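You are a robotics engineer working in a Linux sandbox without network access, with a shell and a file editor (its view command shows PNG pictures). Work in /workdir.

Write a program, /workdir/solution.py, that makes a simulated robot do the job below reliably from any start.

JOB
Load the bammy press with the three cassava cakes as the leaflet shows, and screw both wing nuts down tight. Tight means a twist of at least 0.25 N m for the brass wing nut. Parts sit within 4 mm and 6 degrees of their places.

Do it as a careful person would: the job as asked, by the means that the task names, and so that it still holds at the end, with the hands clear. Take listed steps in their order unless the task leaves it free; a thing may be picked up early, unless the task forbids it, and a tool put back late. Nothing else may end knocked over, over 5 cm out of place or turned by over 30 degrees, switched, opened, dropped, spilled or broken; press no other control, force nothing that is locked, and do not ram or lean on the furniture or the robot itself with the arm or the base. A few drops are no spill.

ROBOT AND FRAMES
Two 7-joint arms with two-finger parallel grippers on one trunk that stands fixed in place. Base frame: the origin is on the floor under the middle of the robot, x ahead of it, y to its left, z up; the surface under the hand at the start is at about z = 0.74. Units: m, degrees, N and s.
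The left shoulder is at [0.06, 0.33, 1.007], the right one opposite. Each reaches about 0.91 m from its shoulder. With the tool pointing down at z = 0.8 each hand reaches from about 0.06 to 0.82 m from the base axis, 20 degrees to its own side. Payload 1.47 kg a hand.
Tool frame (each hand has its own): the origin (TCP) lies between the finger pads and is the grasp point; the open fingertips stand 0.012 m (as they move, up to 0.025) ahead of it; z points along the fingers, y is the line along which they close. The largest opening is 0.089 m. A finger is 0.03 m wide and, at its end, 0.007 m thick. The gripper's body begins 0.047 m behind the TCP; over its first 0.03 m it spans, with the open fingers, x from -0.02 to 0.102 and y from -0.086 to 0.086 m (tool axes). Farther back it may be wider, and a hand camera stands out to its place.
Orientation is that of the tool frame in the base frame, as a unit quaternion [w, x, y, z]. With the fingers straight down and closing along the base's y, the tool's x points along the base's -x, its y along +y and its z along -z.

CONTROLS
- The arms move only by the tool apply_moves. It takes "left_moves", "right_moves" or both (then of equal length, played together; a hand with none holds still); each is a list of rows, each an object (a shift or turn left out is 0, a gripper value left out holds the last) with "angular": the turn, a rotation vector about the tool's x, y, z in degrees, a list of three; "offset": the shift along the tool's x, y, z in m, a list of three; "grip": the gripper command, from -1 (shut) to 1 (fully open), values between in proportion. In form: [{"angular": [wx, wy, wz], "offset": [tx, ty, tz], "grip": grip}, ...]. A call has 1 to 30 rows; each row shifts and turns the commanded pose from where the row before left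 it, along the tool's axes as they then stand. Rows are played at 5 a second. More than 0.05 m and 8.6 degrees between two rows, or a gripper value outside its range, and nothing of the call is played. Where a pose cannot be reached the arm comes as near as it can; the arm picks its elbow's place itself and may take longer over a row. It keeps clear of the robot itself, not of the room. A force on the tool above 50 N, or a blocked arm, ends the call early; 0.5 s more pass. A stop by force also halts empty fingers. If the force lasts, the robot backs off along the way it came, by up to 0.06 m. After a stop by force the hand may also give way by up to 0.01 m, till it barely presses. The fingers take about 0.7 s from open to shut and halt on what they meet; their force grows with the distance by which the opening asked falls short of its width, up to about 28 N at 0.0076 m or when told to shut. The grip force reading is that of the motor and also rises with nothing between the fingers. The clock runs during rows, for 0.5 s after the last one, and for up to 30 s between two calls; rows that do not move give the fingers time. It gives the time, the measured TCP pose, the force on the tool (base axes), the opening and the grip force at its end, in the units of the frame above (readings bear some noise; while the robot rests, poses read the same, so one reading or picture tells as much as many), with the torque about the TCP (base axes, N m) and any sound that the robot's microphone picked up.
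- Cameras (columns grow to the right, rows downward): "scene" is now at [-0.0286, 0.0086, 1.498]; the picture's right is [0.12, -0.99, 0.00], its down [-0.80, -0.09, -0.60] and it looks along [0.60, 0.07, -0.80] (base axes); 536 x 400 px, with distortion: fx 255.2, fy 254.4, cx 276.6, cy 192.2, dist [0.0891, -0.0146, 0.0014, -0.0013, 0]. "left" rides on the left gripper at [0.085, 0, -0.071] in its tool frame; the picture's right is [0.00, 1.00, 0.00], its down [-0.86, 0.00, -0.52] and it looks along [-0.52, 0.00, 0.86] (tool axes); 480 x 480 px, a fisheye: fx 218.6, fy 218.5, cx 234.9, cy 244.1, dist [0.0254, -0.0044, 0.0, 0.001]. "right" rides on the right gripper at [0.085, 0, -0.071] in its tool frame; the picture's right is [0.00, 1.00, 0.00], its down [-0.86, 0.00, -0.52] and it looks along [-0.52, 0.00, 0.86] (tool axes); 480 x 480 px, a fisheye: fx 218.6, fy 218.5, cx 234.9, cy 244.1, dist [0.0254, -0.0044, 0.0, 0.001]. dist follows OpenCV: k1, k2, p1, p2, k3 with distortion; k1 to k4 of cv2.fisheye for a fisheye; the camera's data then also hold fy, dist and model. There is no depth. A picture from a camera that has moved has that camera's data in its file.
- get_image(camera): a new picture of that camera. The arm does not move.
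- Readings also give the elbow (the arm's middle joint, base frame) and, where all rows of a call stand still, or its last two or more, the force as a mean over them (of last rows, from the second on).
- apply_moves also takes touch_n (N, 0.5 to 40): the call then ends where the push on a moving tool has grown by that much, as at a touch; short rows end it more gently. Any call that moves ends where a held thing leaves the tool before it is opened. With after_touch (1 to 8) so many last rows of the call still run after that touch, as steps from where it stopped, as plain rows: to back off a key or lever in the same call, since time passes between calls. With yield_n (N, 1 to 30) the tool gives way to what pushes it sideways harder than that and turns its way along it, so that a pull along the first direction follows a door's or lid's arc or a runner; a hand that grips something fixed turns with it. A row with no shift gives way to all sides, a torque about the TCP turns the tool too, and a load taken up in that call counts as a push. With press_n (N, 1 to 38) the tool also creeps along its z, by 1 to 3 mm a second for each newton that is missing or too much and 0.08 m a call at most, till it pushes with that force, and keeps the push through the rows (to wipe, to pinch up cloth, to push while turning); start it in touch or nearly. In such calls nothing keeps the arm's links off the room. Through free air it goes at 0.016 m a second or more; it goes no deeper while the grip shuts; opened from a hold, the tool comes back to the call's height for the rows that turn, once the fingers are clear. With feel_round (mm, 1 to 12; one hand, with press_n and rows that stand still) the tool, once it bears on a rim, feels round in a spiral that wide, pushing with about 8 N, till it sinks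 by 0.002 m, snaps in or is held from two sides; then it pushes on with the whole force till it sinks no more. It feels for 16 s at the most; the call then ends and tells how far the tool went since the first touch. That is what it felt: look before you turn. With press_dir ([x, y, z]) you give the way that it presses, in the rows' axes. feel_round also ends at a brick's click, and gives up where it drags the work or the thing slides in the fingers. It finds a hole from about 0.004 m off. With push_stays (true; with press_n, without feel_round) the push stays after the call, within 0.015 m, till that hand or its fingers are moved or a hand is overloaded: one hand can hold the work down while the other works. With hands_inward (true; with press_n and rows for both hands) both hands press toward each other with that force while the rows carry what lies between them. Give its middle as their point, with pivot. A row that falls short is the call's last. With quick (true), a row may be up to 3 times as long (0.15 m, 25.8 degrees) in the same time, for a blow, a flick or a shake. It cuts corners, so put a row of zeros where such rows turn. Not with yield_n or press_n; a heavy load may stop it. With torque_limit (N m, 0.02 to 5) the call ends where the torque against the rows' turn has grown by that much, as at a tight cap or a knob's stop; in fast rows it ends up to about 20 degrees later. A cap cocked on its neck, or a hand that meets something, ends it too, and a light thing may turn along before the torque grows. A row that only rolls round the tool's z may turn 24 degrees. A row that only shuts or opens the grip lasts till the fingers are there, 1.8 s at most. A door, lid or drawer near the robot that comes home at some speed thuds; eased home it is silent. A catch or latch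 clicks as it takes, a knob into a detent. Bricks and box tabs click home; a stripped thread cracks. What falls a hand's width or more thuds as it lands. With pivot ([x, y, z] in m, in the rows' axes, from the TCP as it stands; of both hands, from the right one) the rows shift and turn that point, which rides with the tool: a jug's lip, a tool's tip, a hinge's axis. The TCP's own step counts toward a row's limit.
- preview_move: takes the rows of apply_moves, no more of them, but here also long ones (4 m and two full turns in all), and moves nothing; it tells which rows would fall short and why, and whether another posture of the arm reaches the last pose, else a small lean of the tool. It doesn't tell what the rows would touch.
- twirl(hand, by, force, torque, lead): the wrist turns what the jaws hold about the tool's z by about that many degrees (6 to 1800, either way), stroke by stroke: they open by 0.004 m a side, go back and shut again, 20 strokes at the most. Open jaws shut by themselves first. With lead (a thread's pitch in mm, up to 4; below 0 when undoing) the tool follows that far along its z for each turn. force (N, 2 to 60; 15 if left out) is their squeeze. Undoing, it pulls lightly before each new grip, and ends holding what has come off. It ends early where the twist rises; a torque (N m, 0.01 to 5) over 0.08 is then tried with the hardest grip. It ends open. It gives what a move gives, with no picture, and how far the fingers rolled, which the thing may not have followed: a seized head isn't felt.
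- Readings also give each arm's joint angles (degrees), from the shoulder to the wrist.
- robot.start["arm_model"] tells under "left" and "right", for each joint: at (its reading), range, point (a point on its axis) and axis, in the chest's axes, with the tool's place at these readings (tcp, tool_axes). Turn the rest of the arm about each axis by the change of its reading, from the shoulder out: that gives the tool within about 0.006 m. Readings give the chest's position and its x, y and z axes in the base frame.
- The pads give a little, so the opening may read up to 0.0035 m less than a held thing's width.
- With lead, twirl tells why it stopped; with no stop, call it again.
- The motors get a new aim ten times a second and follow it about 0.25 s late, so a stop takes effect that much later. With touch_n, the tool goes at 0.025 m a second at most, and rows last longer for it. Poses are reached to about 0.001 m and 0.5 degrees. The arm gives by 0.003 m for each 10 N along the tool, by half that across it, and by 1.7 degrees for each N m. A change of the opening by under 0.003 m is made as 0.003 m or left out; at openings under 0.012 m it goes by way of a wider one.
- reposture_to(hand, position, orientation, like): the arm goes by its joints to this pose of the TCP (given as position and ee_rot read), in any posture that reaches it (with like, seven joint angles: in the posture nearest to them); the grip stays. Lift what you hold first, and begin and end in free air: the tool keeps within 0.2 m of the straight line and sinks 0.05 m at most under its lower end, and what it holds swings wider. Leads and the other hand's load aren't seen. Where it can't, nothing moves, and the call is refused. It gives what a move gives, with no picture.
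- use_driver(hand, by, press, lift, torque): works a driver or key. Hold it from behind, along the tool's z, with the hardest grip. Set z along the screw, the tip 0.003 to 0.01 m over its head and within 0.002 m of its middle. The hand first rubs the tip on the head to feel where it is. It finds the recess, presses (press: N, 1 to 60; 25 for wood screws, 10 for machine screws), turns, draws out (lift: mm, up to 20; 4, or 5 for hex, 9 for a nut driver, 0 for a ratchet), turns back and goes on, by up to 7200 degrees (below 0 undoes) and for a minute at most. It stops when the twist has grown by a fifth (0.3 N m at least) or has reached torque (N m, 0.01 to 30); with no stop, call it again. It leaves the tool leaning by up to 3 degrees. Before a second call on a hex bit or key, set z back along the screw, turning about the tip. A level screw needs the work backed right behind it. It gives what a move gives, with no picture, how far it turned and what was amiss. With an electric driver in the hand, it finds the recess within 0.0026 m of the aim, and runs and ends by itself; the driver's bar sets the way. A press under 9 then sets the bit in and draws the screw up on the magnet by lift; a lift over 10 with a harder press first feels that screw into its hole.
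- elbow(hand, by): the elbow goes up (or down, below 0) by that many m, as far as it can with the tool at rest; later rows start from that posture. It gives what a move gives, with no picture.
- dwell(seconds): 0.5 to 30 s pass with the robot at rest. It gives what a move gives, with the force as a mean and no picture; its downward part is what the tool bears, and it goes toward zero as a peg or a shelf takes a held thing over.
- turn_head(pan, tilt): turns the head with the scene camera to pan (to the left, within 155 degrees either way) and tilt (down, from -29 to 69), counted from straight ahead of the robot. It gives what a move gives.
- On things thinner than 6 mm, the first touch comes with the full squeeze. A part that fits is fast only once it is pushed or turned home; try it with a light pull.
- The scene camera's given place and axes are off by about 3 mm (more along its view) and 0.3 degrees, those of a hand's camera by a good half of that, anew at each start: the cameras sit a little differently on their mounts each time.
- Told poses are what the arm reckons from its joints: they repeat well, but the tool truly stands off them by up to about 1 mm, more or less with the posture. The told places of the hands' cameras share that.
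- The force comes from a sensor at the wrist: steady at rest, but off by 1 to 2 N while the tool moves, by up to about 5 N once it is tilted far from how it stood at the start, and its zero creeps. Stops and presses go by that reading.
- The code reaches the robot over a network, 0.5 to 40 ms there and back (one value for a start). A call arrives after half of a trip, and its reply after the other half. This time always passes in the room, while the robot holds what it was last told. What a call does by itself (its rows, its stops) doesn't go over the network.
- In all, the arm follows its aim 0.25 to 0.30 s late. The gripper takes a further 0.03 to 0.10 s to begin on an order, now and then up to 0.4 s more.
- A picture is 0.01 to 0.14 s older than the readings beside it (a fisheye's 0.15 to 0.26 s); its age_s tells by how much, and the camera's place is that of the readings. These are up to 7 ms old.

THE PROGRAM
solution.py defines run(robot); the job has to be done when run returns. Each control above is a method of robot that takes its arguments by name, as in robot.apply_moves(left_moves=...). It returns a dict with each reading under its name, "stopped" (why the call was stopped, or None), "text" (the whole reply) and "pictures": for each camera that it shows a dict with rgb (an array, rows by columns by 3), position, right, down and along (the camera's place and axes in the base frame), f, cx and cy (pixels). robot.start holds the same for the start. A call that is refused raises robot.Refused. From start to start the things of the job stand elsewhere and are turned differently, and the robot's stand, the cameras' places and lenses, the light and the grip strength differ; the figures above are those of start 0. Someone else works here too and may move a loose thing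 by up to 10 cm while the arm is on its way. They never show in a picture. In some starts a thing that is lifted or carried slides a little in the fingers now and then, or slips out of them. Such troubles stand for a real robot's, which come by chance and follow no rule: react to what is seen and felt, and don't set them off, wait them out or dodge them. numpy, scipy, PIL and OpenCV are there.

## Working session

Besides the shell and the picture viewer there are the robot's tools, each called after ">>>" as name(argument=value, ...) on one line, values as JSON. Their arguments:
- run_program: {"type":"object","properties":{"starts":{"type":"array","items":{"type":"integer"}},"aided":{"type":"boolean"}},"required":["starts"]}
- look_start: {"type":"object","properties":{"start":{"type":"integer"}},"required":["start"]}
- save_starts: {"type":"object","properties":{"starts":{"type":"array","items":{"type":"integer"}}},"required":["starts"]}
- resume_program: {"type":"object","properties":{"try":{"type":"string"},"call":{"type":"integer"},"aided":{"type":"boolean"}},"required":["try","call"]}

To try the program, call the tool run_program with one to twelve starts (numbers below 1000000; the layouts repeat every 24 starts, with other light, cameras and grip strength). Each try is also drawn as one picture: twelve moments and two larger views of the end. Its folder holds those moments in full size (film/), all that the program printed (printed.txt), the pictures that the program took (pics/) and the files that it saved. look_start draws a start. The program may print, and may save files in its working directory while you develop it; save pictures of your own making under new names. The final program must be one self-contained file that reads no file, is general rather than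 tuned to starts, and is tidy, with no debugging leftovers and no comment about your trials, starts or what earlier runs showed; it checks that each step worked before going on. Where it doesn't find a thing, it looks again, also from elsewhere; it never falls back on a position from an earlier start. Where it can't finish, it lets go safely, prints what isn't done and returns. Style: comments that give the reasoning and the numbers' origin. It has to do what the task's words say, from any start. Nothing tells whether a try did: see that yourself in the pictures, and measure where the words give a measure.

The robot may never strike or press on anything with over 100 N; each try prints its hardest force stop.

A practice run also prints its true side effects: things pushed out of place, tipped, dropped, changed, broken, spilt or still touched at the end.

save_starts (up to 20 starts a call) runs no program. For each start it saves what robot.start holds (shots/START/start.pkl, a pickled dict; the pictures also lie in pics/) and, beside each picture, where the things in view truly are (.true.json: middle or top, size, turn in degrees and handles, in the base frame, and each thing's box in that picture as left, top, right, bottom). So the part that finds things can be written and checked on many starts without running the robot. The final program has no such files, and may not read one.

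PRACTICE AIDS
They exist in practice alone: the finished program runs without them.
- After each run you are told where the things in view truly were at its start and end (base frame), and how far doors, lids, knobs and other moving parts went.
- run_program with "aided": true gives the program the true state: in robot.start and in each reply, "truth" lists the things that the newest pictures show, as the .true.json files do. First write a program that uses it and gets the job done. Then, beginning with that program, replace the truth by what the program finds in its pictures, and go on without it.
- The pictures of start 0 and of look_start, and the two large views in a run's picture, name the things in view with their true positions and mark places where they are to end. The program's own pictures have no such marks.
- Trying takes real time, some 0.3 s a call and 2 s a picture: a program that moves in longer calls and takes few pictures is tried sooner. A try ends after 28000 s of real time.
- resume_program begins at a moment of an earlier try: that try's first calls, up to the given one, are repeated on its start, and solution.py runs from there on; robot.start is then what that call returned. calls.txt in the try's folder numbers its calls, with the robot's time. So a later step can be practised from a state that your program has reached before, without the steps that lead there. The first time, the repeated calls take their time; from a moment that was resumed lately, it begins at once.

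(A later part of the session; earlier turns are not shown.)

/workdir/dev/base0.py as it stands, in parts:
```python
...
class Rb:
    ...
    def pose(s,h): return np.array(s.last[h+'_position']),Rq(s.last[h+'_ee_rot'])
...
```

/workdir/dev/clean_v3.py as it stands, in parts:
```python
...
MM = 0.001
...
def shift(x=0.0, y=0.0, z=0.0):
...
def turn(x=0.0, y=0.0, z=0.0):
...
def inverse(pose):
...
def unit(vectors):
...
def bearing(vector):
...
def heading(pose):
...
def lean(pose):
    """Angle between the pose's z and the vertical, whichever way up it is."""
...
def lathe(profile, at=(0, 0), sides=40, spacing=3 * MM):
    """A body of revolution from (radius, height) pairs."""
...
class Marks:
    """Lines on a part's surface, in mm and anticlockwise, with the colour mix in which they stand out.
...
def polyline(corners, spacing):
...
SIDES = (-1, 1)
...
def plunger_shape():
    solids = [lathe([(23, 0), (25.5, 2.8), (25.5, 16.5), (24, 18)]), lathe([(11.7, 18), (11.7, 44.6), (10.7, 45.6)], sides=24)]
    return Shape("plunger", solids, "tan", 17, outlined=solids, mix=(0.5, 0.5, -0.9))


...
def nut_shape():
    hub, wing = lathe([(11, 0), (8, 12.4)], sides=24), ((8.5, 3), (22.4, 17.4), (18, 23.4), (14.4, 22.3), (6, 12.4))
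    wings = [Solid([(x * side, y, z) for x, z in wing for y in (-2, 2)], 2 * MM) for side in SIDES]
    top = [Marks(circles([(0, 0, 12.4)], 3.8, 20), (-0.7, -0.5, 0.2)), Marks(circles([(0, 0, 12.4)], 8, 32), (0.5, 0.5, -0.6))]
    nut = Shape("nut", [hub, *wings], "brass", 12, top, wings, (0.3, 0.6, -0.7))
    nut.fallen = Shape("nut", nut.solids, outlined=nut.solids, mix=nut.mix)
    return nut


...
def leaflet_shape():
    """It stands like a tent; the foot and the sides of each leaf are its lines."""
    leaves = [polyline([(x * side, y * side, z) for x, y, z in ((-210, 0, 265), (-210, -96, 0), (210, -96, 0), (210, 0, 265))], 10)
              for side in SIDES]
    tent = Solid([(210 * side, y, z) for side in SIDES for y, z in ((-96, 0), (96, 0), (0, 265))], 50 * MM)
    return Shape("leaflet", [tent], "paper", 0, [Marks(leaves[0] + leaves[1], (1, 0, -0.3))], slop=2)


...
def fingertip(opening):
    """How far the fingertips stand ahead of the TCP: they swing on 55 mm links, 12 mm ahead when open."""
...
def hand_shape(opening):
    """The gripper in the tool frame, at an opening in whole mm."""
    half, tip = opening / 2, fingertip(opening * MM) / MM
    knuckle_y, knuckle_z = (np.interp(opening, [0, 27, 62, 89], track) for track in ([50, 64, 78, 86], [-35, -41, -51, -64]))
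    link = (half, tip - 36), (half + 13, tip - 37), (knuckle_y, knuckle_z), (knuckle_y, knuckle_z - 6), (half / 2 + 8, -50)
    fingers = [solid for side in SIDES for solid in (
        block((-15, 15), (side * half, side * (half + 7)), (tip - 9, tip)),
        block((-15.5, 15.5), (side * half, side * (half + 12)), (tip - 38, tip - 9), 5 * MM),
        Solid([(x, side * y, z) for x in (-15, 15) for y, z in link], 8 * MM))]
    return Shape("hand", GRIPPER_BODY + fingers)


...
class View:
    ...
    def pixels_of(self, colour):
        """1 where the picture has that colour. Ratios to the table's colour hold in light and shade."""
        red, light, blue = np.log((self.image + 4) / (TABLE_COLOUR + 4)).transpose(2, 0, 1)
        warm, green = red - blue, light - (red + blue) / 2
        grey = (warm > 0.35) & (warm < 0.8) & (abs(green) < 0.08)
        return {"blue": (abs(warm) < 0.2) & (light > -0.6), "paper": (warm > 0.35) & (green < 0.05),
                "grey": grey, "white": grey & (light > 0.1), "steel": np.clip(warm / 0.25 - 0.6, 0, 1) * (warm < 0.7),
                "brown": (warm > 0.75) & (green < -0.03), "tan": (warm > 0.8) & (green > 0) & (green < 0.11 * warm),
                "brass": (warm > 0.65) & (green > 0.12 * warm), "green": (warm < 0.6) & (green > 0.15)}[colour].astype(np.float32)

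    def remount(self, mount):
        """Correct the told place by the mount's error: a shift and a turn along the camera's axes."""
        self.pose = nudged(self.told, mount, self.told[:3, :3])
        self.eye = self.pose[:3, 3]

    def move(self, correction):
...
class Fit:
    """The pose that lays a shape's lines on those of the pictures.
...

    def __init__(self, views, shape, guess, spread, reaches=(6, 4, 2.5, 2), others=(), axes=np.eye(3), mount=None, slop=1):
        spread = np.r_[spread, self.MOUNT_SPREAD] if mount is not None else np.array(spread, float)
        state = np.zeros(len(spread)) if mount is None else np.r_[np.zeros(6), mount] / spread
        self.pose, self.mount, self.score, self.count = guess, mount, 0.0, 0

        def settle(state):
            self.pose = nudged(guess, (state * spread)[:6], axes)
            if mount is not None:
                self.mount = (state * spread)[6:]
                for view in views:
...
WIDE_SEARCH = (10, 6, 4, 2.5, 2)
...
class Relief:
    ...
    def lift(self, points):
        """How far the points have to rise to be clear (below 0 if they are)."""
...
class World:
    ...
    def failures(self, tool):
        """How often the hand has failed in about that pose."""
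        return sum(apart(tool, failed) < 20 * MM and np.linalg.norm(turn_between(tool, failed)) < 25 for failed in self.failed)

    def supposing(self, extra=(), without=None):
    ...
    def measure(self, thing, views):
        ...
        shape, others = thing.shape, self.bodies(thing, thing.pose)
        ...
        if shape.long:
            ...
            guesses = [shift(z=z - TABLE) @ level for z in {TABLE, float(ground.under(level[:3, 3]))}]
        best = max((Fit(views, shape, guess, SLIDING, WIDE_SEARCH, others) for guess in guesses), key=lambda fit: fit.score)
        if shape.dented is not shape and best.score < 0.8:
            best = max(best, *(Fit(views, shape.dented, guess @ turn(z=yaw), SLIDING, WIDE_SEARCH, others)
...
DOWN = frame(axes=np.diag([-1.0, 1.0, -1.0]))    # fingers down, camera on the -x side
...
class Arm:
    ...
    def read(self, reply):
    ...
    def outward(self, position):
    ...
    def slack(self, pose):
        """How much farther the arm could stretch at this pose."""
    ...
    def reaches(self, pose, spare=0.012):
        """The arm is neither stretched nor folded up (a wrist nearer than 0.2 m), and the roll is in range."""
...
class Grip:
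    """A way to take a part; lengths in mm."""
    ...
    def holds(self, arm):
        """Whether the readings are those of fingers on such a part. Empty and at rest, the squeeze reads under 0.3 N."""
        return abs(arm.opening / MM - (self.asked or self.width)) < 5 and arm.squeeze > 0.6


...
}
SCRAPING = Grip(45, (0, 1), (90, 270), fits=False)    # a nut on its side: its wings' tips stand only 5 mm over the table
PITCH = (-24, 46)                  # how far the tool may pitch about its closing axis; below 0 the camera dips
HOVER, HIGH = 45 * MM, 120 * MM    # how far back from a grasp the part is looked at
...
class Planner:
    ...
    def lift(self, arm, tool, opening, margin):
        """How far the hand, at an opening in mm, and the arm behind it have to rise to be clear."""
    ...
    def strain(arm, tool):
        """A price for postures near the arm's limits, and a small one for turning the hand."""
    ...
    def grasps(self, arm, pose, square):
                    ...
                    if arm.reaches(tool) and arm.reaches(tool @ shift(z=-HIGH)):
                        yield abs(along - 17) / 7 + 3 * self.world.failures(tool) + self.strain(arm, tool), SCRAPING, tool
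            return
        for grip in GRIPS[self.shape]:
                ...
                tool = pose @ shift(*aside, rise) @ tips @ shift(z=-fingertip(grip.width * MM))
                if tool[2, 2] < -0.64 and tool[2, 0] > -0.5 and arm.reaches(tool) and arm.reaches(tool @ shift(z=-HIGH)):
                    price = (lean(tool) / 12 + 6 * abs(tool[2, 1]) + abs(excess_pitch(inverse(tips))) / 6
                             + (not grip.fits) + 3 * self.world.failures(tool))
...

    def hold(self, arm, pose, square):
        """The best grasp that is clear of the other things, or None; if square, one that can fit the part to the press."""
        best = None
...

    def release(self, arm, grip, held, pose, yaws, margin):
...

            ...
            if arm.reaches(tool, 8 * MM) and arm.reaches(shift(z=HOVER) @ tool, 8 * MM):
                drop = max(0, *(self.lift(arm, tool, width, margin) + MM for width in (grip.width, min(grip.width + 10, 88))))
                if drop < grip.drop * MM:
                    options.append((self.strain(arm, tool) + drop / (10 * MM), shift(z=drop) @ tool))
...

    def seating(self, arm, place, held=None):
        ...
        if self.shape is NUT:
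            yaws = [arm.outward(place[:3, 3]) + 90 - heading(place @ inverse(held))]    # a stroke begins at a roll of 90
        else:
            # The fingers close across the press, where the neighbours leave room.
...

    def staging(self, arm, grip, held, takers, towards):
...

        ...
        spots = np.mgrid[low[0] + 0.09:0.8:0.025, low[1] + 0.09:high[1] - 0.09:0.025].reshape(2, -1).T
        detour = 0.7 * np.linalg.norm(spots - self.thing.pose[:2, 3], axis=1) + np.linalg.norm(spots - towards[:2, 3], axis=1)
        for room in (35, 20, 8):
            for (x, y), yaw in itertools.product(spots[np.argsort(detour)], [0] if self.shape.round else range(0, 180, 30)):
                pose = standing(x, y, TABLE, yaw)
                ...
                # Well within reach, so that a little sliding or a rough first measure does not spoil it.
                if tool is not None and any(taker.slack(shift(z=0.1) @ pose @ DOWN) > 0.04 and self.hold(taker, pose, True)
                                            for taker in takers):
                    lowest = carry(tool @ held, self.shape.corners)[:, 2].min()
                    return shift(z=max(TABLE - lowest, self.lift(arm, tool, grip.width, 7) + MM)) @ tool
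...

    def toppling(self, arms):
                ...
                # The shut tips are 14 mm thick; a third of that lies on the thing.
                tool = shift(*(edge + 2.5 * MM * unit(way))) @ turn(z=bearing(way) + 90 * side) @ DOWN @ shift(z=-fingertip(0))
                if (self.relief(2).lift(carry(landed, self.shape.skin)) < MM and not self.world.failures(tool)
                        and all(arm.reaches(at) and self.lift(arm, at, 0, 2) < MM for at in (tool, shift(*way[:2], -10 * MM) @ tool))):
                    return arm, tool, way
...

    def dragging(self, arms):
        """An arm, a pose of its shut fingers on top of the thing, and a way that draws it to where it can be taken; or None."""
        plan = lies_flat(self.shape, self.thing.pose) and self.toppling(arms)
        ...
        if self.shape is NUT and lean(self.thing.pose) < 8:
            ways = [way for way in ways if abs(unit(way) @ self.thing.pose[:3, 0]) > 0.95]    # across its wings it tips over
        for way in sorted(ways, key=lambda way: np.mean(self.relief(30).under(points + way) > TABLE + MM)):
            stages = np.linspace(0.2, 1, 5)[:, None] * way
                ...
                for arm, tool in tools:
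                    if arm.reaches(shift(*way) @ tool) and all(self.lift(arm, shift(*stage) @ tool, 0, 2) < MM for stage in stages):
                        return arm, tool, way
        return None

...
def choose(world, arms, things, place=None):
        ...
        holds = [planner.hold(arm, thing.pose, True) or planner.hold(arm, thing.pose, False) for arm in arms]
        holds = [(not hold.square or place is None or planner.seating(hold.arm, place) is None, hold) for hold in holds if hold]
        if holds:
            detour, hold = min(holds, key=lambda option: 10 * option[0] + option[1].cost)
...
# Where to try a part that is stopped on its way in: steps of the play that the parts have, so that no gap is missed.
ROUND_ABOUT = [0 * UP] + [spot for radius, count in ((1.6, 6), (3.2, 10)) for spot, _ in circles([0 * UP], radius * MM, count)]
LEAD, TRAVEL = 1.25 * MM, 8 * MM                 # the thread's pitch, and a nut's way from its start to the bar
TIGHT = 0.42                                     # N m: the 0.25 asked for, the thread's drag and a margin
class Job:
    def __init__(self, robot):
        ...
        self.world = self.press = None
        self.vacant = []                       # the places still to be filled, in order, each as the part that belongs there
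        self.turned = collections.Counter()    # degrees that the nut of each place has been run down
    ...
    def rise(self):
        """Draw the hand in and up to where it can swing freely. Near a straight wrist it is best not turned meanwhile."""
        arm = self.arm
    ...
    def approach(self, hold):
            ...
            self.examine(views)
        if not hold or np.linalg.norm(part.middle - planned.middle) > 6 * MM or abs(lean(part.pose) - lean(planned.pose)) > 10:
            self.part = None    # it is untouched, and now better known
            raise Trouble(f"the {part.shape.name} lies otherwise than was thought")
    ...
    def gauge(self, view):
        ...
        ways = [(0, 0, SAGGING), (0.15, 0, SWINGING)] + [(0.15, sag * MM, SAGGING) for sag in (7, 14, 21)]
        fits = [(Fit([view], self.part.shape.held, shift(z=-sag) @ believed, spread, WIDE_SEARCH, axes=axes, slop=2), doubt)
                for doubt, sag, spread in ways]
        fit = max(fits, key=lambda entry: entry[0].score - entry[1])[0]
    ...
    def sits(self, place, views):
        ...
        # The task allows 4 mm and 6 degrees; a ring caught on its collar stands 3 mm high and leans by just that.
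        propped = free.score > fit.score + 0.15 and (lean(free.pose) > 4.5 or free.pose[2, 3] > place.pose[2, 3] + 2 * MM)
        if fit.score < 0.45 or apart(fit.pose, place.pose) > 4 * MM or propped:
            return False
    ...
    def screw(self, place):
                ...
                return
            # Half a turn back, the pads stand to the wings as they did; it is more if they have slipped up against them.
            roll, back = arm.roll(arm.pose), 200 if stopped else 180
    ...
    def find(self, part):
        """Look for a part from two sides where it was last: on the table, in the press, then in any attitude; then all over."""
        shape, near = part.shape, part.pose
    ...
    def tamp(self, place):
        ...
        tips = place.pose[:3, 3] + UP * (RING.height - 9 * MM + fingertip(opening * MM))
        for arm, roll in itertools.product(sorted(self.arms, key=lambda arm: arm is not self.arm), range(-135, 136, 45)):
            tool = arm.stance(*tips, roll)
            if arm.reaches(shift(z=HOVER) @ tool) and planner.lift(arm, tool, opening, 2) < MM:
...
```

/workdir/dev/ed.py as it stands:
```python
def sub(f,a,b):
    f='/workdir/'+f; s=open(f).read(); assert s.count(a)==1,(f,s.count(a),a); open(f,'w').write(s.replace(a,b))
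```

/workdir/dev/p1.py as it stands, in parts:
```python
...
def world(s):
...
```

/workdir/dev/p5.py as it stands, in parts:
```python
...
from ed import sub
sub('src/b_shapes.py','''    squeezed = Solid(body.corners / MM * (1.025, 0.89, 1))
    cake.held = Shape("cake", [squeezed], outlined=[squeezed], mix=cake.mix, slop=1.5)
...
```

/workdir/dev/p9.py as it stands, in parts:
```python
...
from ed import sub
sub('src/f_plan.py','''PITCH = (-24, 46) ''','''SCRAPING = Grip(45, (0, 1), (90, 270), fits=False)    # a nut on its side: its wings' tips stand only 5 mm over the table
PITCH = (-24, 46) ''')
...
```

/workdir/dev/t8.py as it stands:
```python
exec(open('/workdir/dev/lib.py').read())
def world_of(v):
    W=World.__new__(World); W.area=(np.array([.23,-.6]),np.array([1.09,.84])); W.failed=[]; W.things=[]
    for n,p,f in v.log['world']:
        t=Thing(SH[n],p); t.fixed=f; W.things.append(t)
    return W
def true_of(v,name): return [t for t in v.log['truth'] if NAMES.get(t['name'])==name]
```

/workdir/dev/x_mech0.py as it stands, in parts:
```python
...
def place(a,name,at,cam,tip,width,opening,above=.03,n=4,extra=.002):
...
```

```bash
cd /workdir; python - <<'E'
exec(open('dev/ed.py').read())
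b,c,d,f,g=['src/%s.py'%n for n in ('b_shapes','c_view','d_world','f_plan','g_job')]
sub(b,'(24, 18)]), lathe([(11.7','(24, 18)]),\n              lathe([(11.7')
sub(b,'(-0.7, -0.5, 0.2)), Marks(','(-0.7, -0.5, 0.2)),\n           Marks(')
sub(b,'''    leaves = [polyline([(x * side, y * side, z) for x, y, z in ((-210, 0, 265), (-210, -96, 0), (210, -96, 0), (210, 0, 265))], 10)
              for side in SIDES]
''','''    leaf = (-210, 0, 265), (-210, -96, 0), (210, -96, 0), (210, 0, 265)
    leaves = [polyline([(x * side, y * side, z) for x, y, z in leaf], 10) for side in SIDES]
''')
sub(b,'track) for track in ([50','track)\n                            for track in ([50')
sub(b,'''    link = (half, tip - 36), (half + 13, tip - 37), (knuckle_y, knuckle_z), (knuckle_y, knuckle_z - 6), (half / 2 + 8, -50)
''','''    link = ((half, tip - 36), (half + 13, tip - 37), (knuckle_y, knuckle_z), (knuckle_y, knuckle_z - 6),
            (half / 2 + 8, -50))
''')
sub(c,'''        return {"blue": (abs(warm) < 0.2) & (light > -0.6), "paper": (warm > 0.35) & (green < 0.05),
                "grey": grey, "white": grey & (light > 0.1), "steel": np.clip(warm / 0.25 - 0.6, 0, 1) * (warm < 0.7),
                "brown": (warm > 0.75) & (green < -0.03), "tan": (warm > 0.8) & (green > 0) & (green < 0.11 * warm),
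                "brass": (warm > 0.65) & (green > 0.12 * warm), "green": (warm < 0.6) & (green > 0.15)}[colour].astype(np.float32)
''','''        return {"blue": (abs(warm) < 0.2) & (light > -0.6),
                "paper": (warm > 0.35) & (green < 0.05),
                "grey": grey,
                "white": grey & (light > 0.1),
                "steel": np.clip(warm / 0.25 - 0.6, 0, 1) * (warm < 0.7),
                "brown": (warm > 0.75) & (green < -0.03),
                "tan": (warm > 0.8) & (green > 0) & (green < 0.11 * warm),
                "brass": (warm > 0.65) & (green > 0.12 * warm),
                "green": (warm < 0.6) & (green > 0.15)}[colour].astype(np.float32)
''')
sub(c,'others=(), axes=np.eye(3), mount=None, slop=1):','others=(),\n                 axes=np.eye(3), mount=None, slop=1):')
sub(d,'failed)) < 25 for failed in','failed)) < 25\n                   for failed in')
sub(d,'others) for guess in guesses), key=lambda fit: fit.score)','others) for guess in guesses),\n                   key=lambda fit: fit.score)')
sub(f,'''Whether the readings are those of fingers on such a part. Empty and at rest, the squeeze reads under 0.3 N.''','''Whether the readings are those of fingers on such a part. Empty and at rest, the squeeze is under 0.3 N.''')
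sub(f,'''SCRAPING = Grip(45, (0, 1), (90, 270), fits=False)    # a nut on its side: its wings' tips stand only 5 mm over the table
''','''# For a nut on its side, whose wings' tips stand only 5 mm over the table.
SCRAPING = Grip(45, (0, 1), (90, 270), fits=False)
''')
sub(f,'''                        yield abs(along - 17) / 7 + 3 * self.world.failures(tool) + self.strain(arm, tool), SCRAPING, tool
''','''                        price = abs(along - 17) / 7 + 3 * self.world.failures(tool)    # the tips are 17 mm up the nut
                        yield price + self.strain(arm, tool), SCRAPING, tool
''')
sub(f,'''                if tool[2, 2] < -0.64 and tool[2, 0] > -0.5 and arm.reaches(tool) and arm.reaches(tool @ shift(z=-HIGH)):
''','''                steep = tool[2, 2] < -0.64 and tool[2, 0] > -0.5    # leaning by up to 50 degrees, 30 to the camera side
                if steep and arm.reaches(tool) and arm.reaches(tool @ shift(z=-HIGH)):
''')
sub(f,'''The best grasp that is clear of the other things, or None; if square, one that can fit the part to the press.''','''The best grasp that is clear of the other things, or None; if square, one that can fit it to the press.''')
sub(f,'''                drop = max(0, *(self.lift(arm, tool, width, margin) + MM for width in (grip.width, min(grip.width + 10, 88))))
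''','''                openings = grip.width, min(grip.width + 10, 88)
                drop = max(0, *(self.lift(arm, tool, opening, margin) + MM for opening in openings))
''')
sub(f,'''            yaws = [arm.outward(place[:3, 3]) + 90 - heading(place @ inverse(held))]    # a stroke begins at a roll of 90
''','''            # A stroke of the screwing begins at a roll of 90 degrees.
            yaws = [arm.outward(place[:3, 3]) + 90 - heading(place @ inverse(held))]
''')
sub(f,'''        detour = 0.7 * np.linalg.norm(spots - self.thing.pose[:2, 3], axis=1) + np.linalg.norm(spots - towards[:2, 3], axis=1)
''','''        detour = (0.7 * np.linalg.norm(spots - self.thing.pose[:2, 3], axis=1)
                  + np.linalg.norm(spots - towards[:2, 3], axis=1))
        yaws = [0] if self.shape.round else range(0, 180, 30)
''')
sub(f,'''spots[np.argsort(detour)], [0] if self.shape.round else range(0, 180, 30)):''','''spots[np.argsort(detour)], yaws):''')
sub(f,'''                if tool is not None and any(taker.slack(shift(z=0.1) @ pose @ DOWN) > 0.04 and self.hold(taker, pose, True)
                                            for taker in takers):
''','''                if tool is not None and any(taker.slack(shift(z=0.1) @ pose @ DOWN) > 0.04
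                                            and self.hold(taker, pose, True) for taker in takers):
''')
sub(f,'''                tool = shift(*(edge + 2.5 * MM * unit(way))) @ turn(z=bearing(way) + 90 * side) @ DOWN @ shift(z=-fingertip(0))
''','''                tips = shift(*(edge + 2.5 * MM * unit(way))) @ turn(z=bearing(way) + 90 * side) @ DOWN
                tool = tips @ shift(z=-fingertip(0))
                ends = tool, shift(*way[:2], -10 * MM) @ tool
''')
sub(f,'''for at in (tool, shift(*way[:2], -10 * MM) @ tool))):''','''for at in ends)):''')
sub(f,'''An arm, a pose of its shut fingers on top of the thing, and a way that draws it to where it can be taken; or None.''','''An arm, a pose of its shut fingers on the thing, and a way that draws it to where it can be taken; or None.''')
sub(f,'''            ways = [way for way in ways if abs(unit(way) @ self.thing.pose[:3, 0]) > 0.95]    # across its wings it tips over
''','''            # Drawn across its wings, it would tip over.
            ways = [way for way in ways if abs(unit(way) @ self.thing.pose[:3, 0]) > 0.95]
''')
sub(f,'''                    if arm.reaches(shift(*way) @ tool) and all(self.lift(arm, shift(*stage) @ tool, 0, 2) < MM for stage in stages):
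''','''                    if (arm.reaches(shift(*way) @ tool)
                            and all(self.lift(arm, shift(*stage) @ tool, 0, 2) < MM for stage in stages)):
''')
sub(f,'''place) is None, hold) for hold in holds if hold]''','''place) is None, hold)
                 for hold in holds if hold]''')
sub(g,'''(3.2, 10)) for spot, _ in''','''(3.2, 10))
                          for spot, _ in''')
sub(g,'''the places still to be filled, in order, each as the part that belongs there''','''the places still to be filled, in order, each as the part due there''')
sub(g,'''Draw the hand in and up to where it can swing freely. Near a straight wrist it is best not turned meanwhile.''','''Draw the hand in and up to where it can swing freely; unturned, as the wrist may be nearly straight.''')
sub(g,'''        if not hold or np.linalg.norm(part.middle - planned.middle) > 6 * MM or abs(lean(part.pose) - lean(planned.pose)) > 10:
''','''        if (not hold or np.linalg.norm(part.middle - planned.middle) > 6 * MM
                or abs(lean(part.pose) - lean(planned.pose)) > 10):
''')
sub(g,'''        fits = [(Fit([view], self.part.shape.held, shift(z=-sag) @ believed, spread, WIDE_SEARCH, axes=axes, slop=2), doubt)
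''','''        shape = self.part.shape.held
        fits = [(Fit([view], shape, shift(z=-sag) @ believed, spread, WIDE_SEARCH, axes=axes, slop=2), doubt)
''')
sub(g,'''        propped = free.score > fit.score + 0.15 and (lean(free.pose) > 4.5 or free.pose[2, 3] > place.pose[2, 3] + 2 * MM)
''','''        askew = lean(free.pose) > 4.5 or free.pose[2, 3] > place.pose[2, 3] + 2 * MM
        propped = askew and free.score > fit.score + 0.15
''')
sub(g,'''Half a turn back, the pads stand to the wings as they did; it is more if they have slipped up against them.''','''Half a turn back, the pads stand to the wings as they did; more if they have slipped up against them.''')
sub(g,'''Look for a part from two sides where it was last: on the table, in the press, then in any attitude; then all over.''','''Look for a part from two sides where it was: on the table, in the press, in any attitude; then all over.''')
sub(g,'''        for arm, roll in itertools.product(sorted(self.arms, key=lambda arm: arm is not self.arm), range(-135, 136, 45)):
''','''        arms = sorted(self.arms, key=lambda arm: arm is not self.arm)
        for arm, roll in itertools.product(arms, range(-135, 136, 45)):
''')
E
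python dev/final.py; awk 'length>120 {print FNR": "length": "$0}' solution.py; diff <(python -c "import ast;print(ast.unparse(ast.parse(open('dev/clean_v3.py').read())))") <(python -c "import ast;print(ast.unparse(ast.parse(open('solution.py').read())))") | cut -c1-170; python dev/t24.py | tail -4
```

```text
1773 lines
1156: 121:         """An arm, a pose of its shut fingers on the thing, and a way that draws it to where it can be taken; or None."""
239c239,240
<     leaves = [polyline([(x * side, y * side, z) for x, y, z in ((-210, 0, 265), (-210, -96, 0), (210, -96, 0), (210, 0, 265))], 10) for side in SIDES]
---
>     leaf = ((-210, 0, 265), (-210, -96, 0), (210, -96, 0), (210, 0, 265))
>     leaves = [polyline([(x * side, y * side, z) for x, y, z in leaf], 10) for side in SIDES]
806c807
<         """Whether the readings are those of fingers on such a part. Empty and at rest, the squeeze reads under 0.3 N."""
---
>         """Whether the readings are those of fingers on such a part. Empty and at rest, the squeeze is under 0.3 N."""
870c871,872
<                         yield (abs(along - 17) / 7 + 3 * self.world.failures(tool) + self.strain(arm, tool), SCRAPING, tool)
---
>                         price = abs(along - 17) / 7 + 3 * self.world.failures(tool)
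>                         yield (price + self.strain(arm, tool), SCRAPING, tool)
881c883,884
<                 if tool[2, 2] < -0.64 and tool[2, 0] > -0.5 and arm.reaches(tool) and arm.reaches(tool @ shift(z=-HIGH)):
---
>                 steep = tool[2, 2] < -0.64 and tool[2, 0] > -0.5
>                 if steep and arm.reaches(tool) and arm.reaches(tool @ shift(z=-HIGH)):
886c889
<         """The best grasp that is clear of the other things, or None; if square, one that can fit the part to the press."""
---
>         """The best grasp that is clear of the other things, or None; if square, one that can fit it to the press."""
910c913,914
<                 drop = max(0, *(self.lift(arm, tool, width, margin) + MM for width in (grip.width, min(grip.width + 10, 88))))
---
>                 openings = (grip.width, min(grip.width + 10, 88))
>                 drop = max(0, *(self.lift(arm, tool, opening, margin) + MM for opening in openings))
935a940
>         yaws = [0] if self.shape.round else range(0, 180, 30)
937c942
<             for (x, y), yaw in itertools.product(spots[np.argsort(detour)], [0] if self.shape.round else range(0, 180, 30)):
---
>             for (x, y), yaw in itertools.product(spots[np.argsort(detour)], yaws):
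956,957c961,964
<                 tool = shift(*edge + 2.5 * MM * unit(way)) @ turn(z=bearing(way) + 90 * side) @ DOWN @ shift(z=-fingertip(0))
<                 if self.relief(2).lift(carry(landed, self.shape.skin)) < MM and (not self.world.failures(tool)) and all((arm.reaches(at) and self.lift(arm, at, 0, 2) < 
---
>                 tips = shift(*edge + 2.5 * MM * unit(way)) @ turn(z=bearing(way) + 90 * side) @ DOWN
>                 tool = tips @ shift(z=-fingertip(0))
>                 ends = (tool, shift(*way[:2], -10 * MM) @ tool)
>                 if self.relief(2).lift(carry(landed, self.shape.skin)) < MM and (not self.world.failures(tool)) and all((arm.reaches(at) and self.lift(arm, at, 0, 2) < 
962c969
<         """An arm, a pose of its shut fingers on top of the thing, and a way that draws it to where it can be taken; or None."""
---
>         """An arm, a pose of its shut fingers on the thing, and a way that draws it to where it can be taken; or None."""
1046c1053
<         """Draw the hand in and up to where it can swing freely. Near a straight wrist it is best not turned meanwhile."""
---
>         """Draw the hand in and up to where it can swing freely; unturned, as the wrist may be nearly straight."""
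1230c1237,1238
<         fits = [(Fit([view], self.part.shape.held, shift(z=-sag) @ believed, spread, WIDE_SEARCH, axes=axes, slop=2), doubt) for doubt, sag, spread in ways]
---
>         shape = self.part.shape.held
>         fits = [(Fit([view], shape, shift(z=-sag) @ believed, spread, WIDE_SEARCH, axes=axes, slop=2), doubt) for doubt, sag, spread in ways]
1325c1333,1334
<         propped = free.score > fit.score + 0.15 and (lean(free.pose) > 4.5 or free.pose[2, 3] > place.pose[2, 3] + 2 * MM)
---
>         askew = lean(free.pose) > 4.5 or free.pose[2, 3] > place.pose[2, 3] + 2 * MM
>         propped = askew and free.score > fit.score + 0.15
1414c1423
<         """Look for a part from two sides where it was last: on the table, in the press, then in any attitude; then all over."""
---
>         """Look for a part from two sides where it was: on the table, in the press, in any attitude; then all over."""
1440c1449,1450
<         for arm, roll in itertools.product(sorted(self.arms, key=lambda arm: arm is not self.arm), range(-135, 136, 45)):
---
>         arms = sorted(self.arms, key=lambda arm: arm is not self.arm)
>         for arm, roll in itertools.product(arms, range(-135, 136, 45)):
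[[-0.0642 -0.9971 -0.0411  0.695 ]
 [-0.6918  0.0742 -0.7183 -0.1086]
 [ 0.7192 -0.0176 -0.6946  0.7685]
 [ 0.      0.      0.      1.    ]] 0.24480915069580078 0.744259432669664
```

```bash
cd /workdir; python - <<'E'
exec(open('dev/ed.py').read())
f='src/f_plan.py'
sub(f,'# leaning by up to 50 degrees, 30 to the camera side','# a lean of up to 50 degrees, 30 if the camera dips')
sub(f,'An arm, a pose of its shut fingers on the thing, and a way that draws it to where it can be taken; or None.','An arm, a pose of its shut fingers on the thing, and a way to draw it to where it can be taken; or None.')
E
python dev/final.py; awk 'length>120 {print FNR": "length": "$0}' solution.py; cp solution.py dev/clean_v3.py; md5sum solution.py
```

```text
1773 lines
8b8ec3d06e32343aad9dc1f34a3e36e2  solution.py
```

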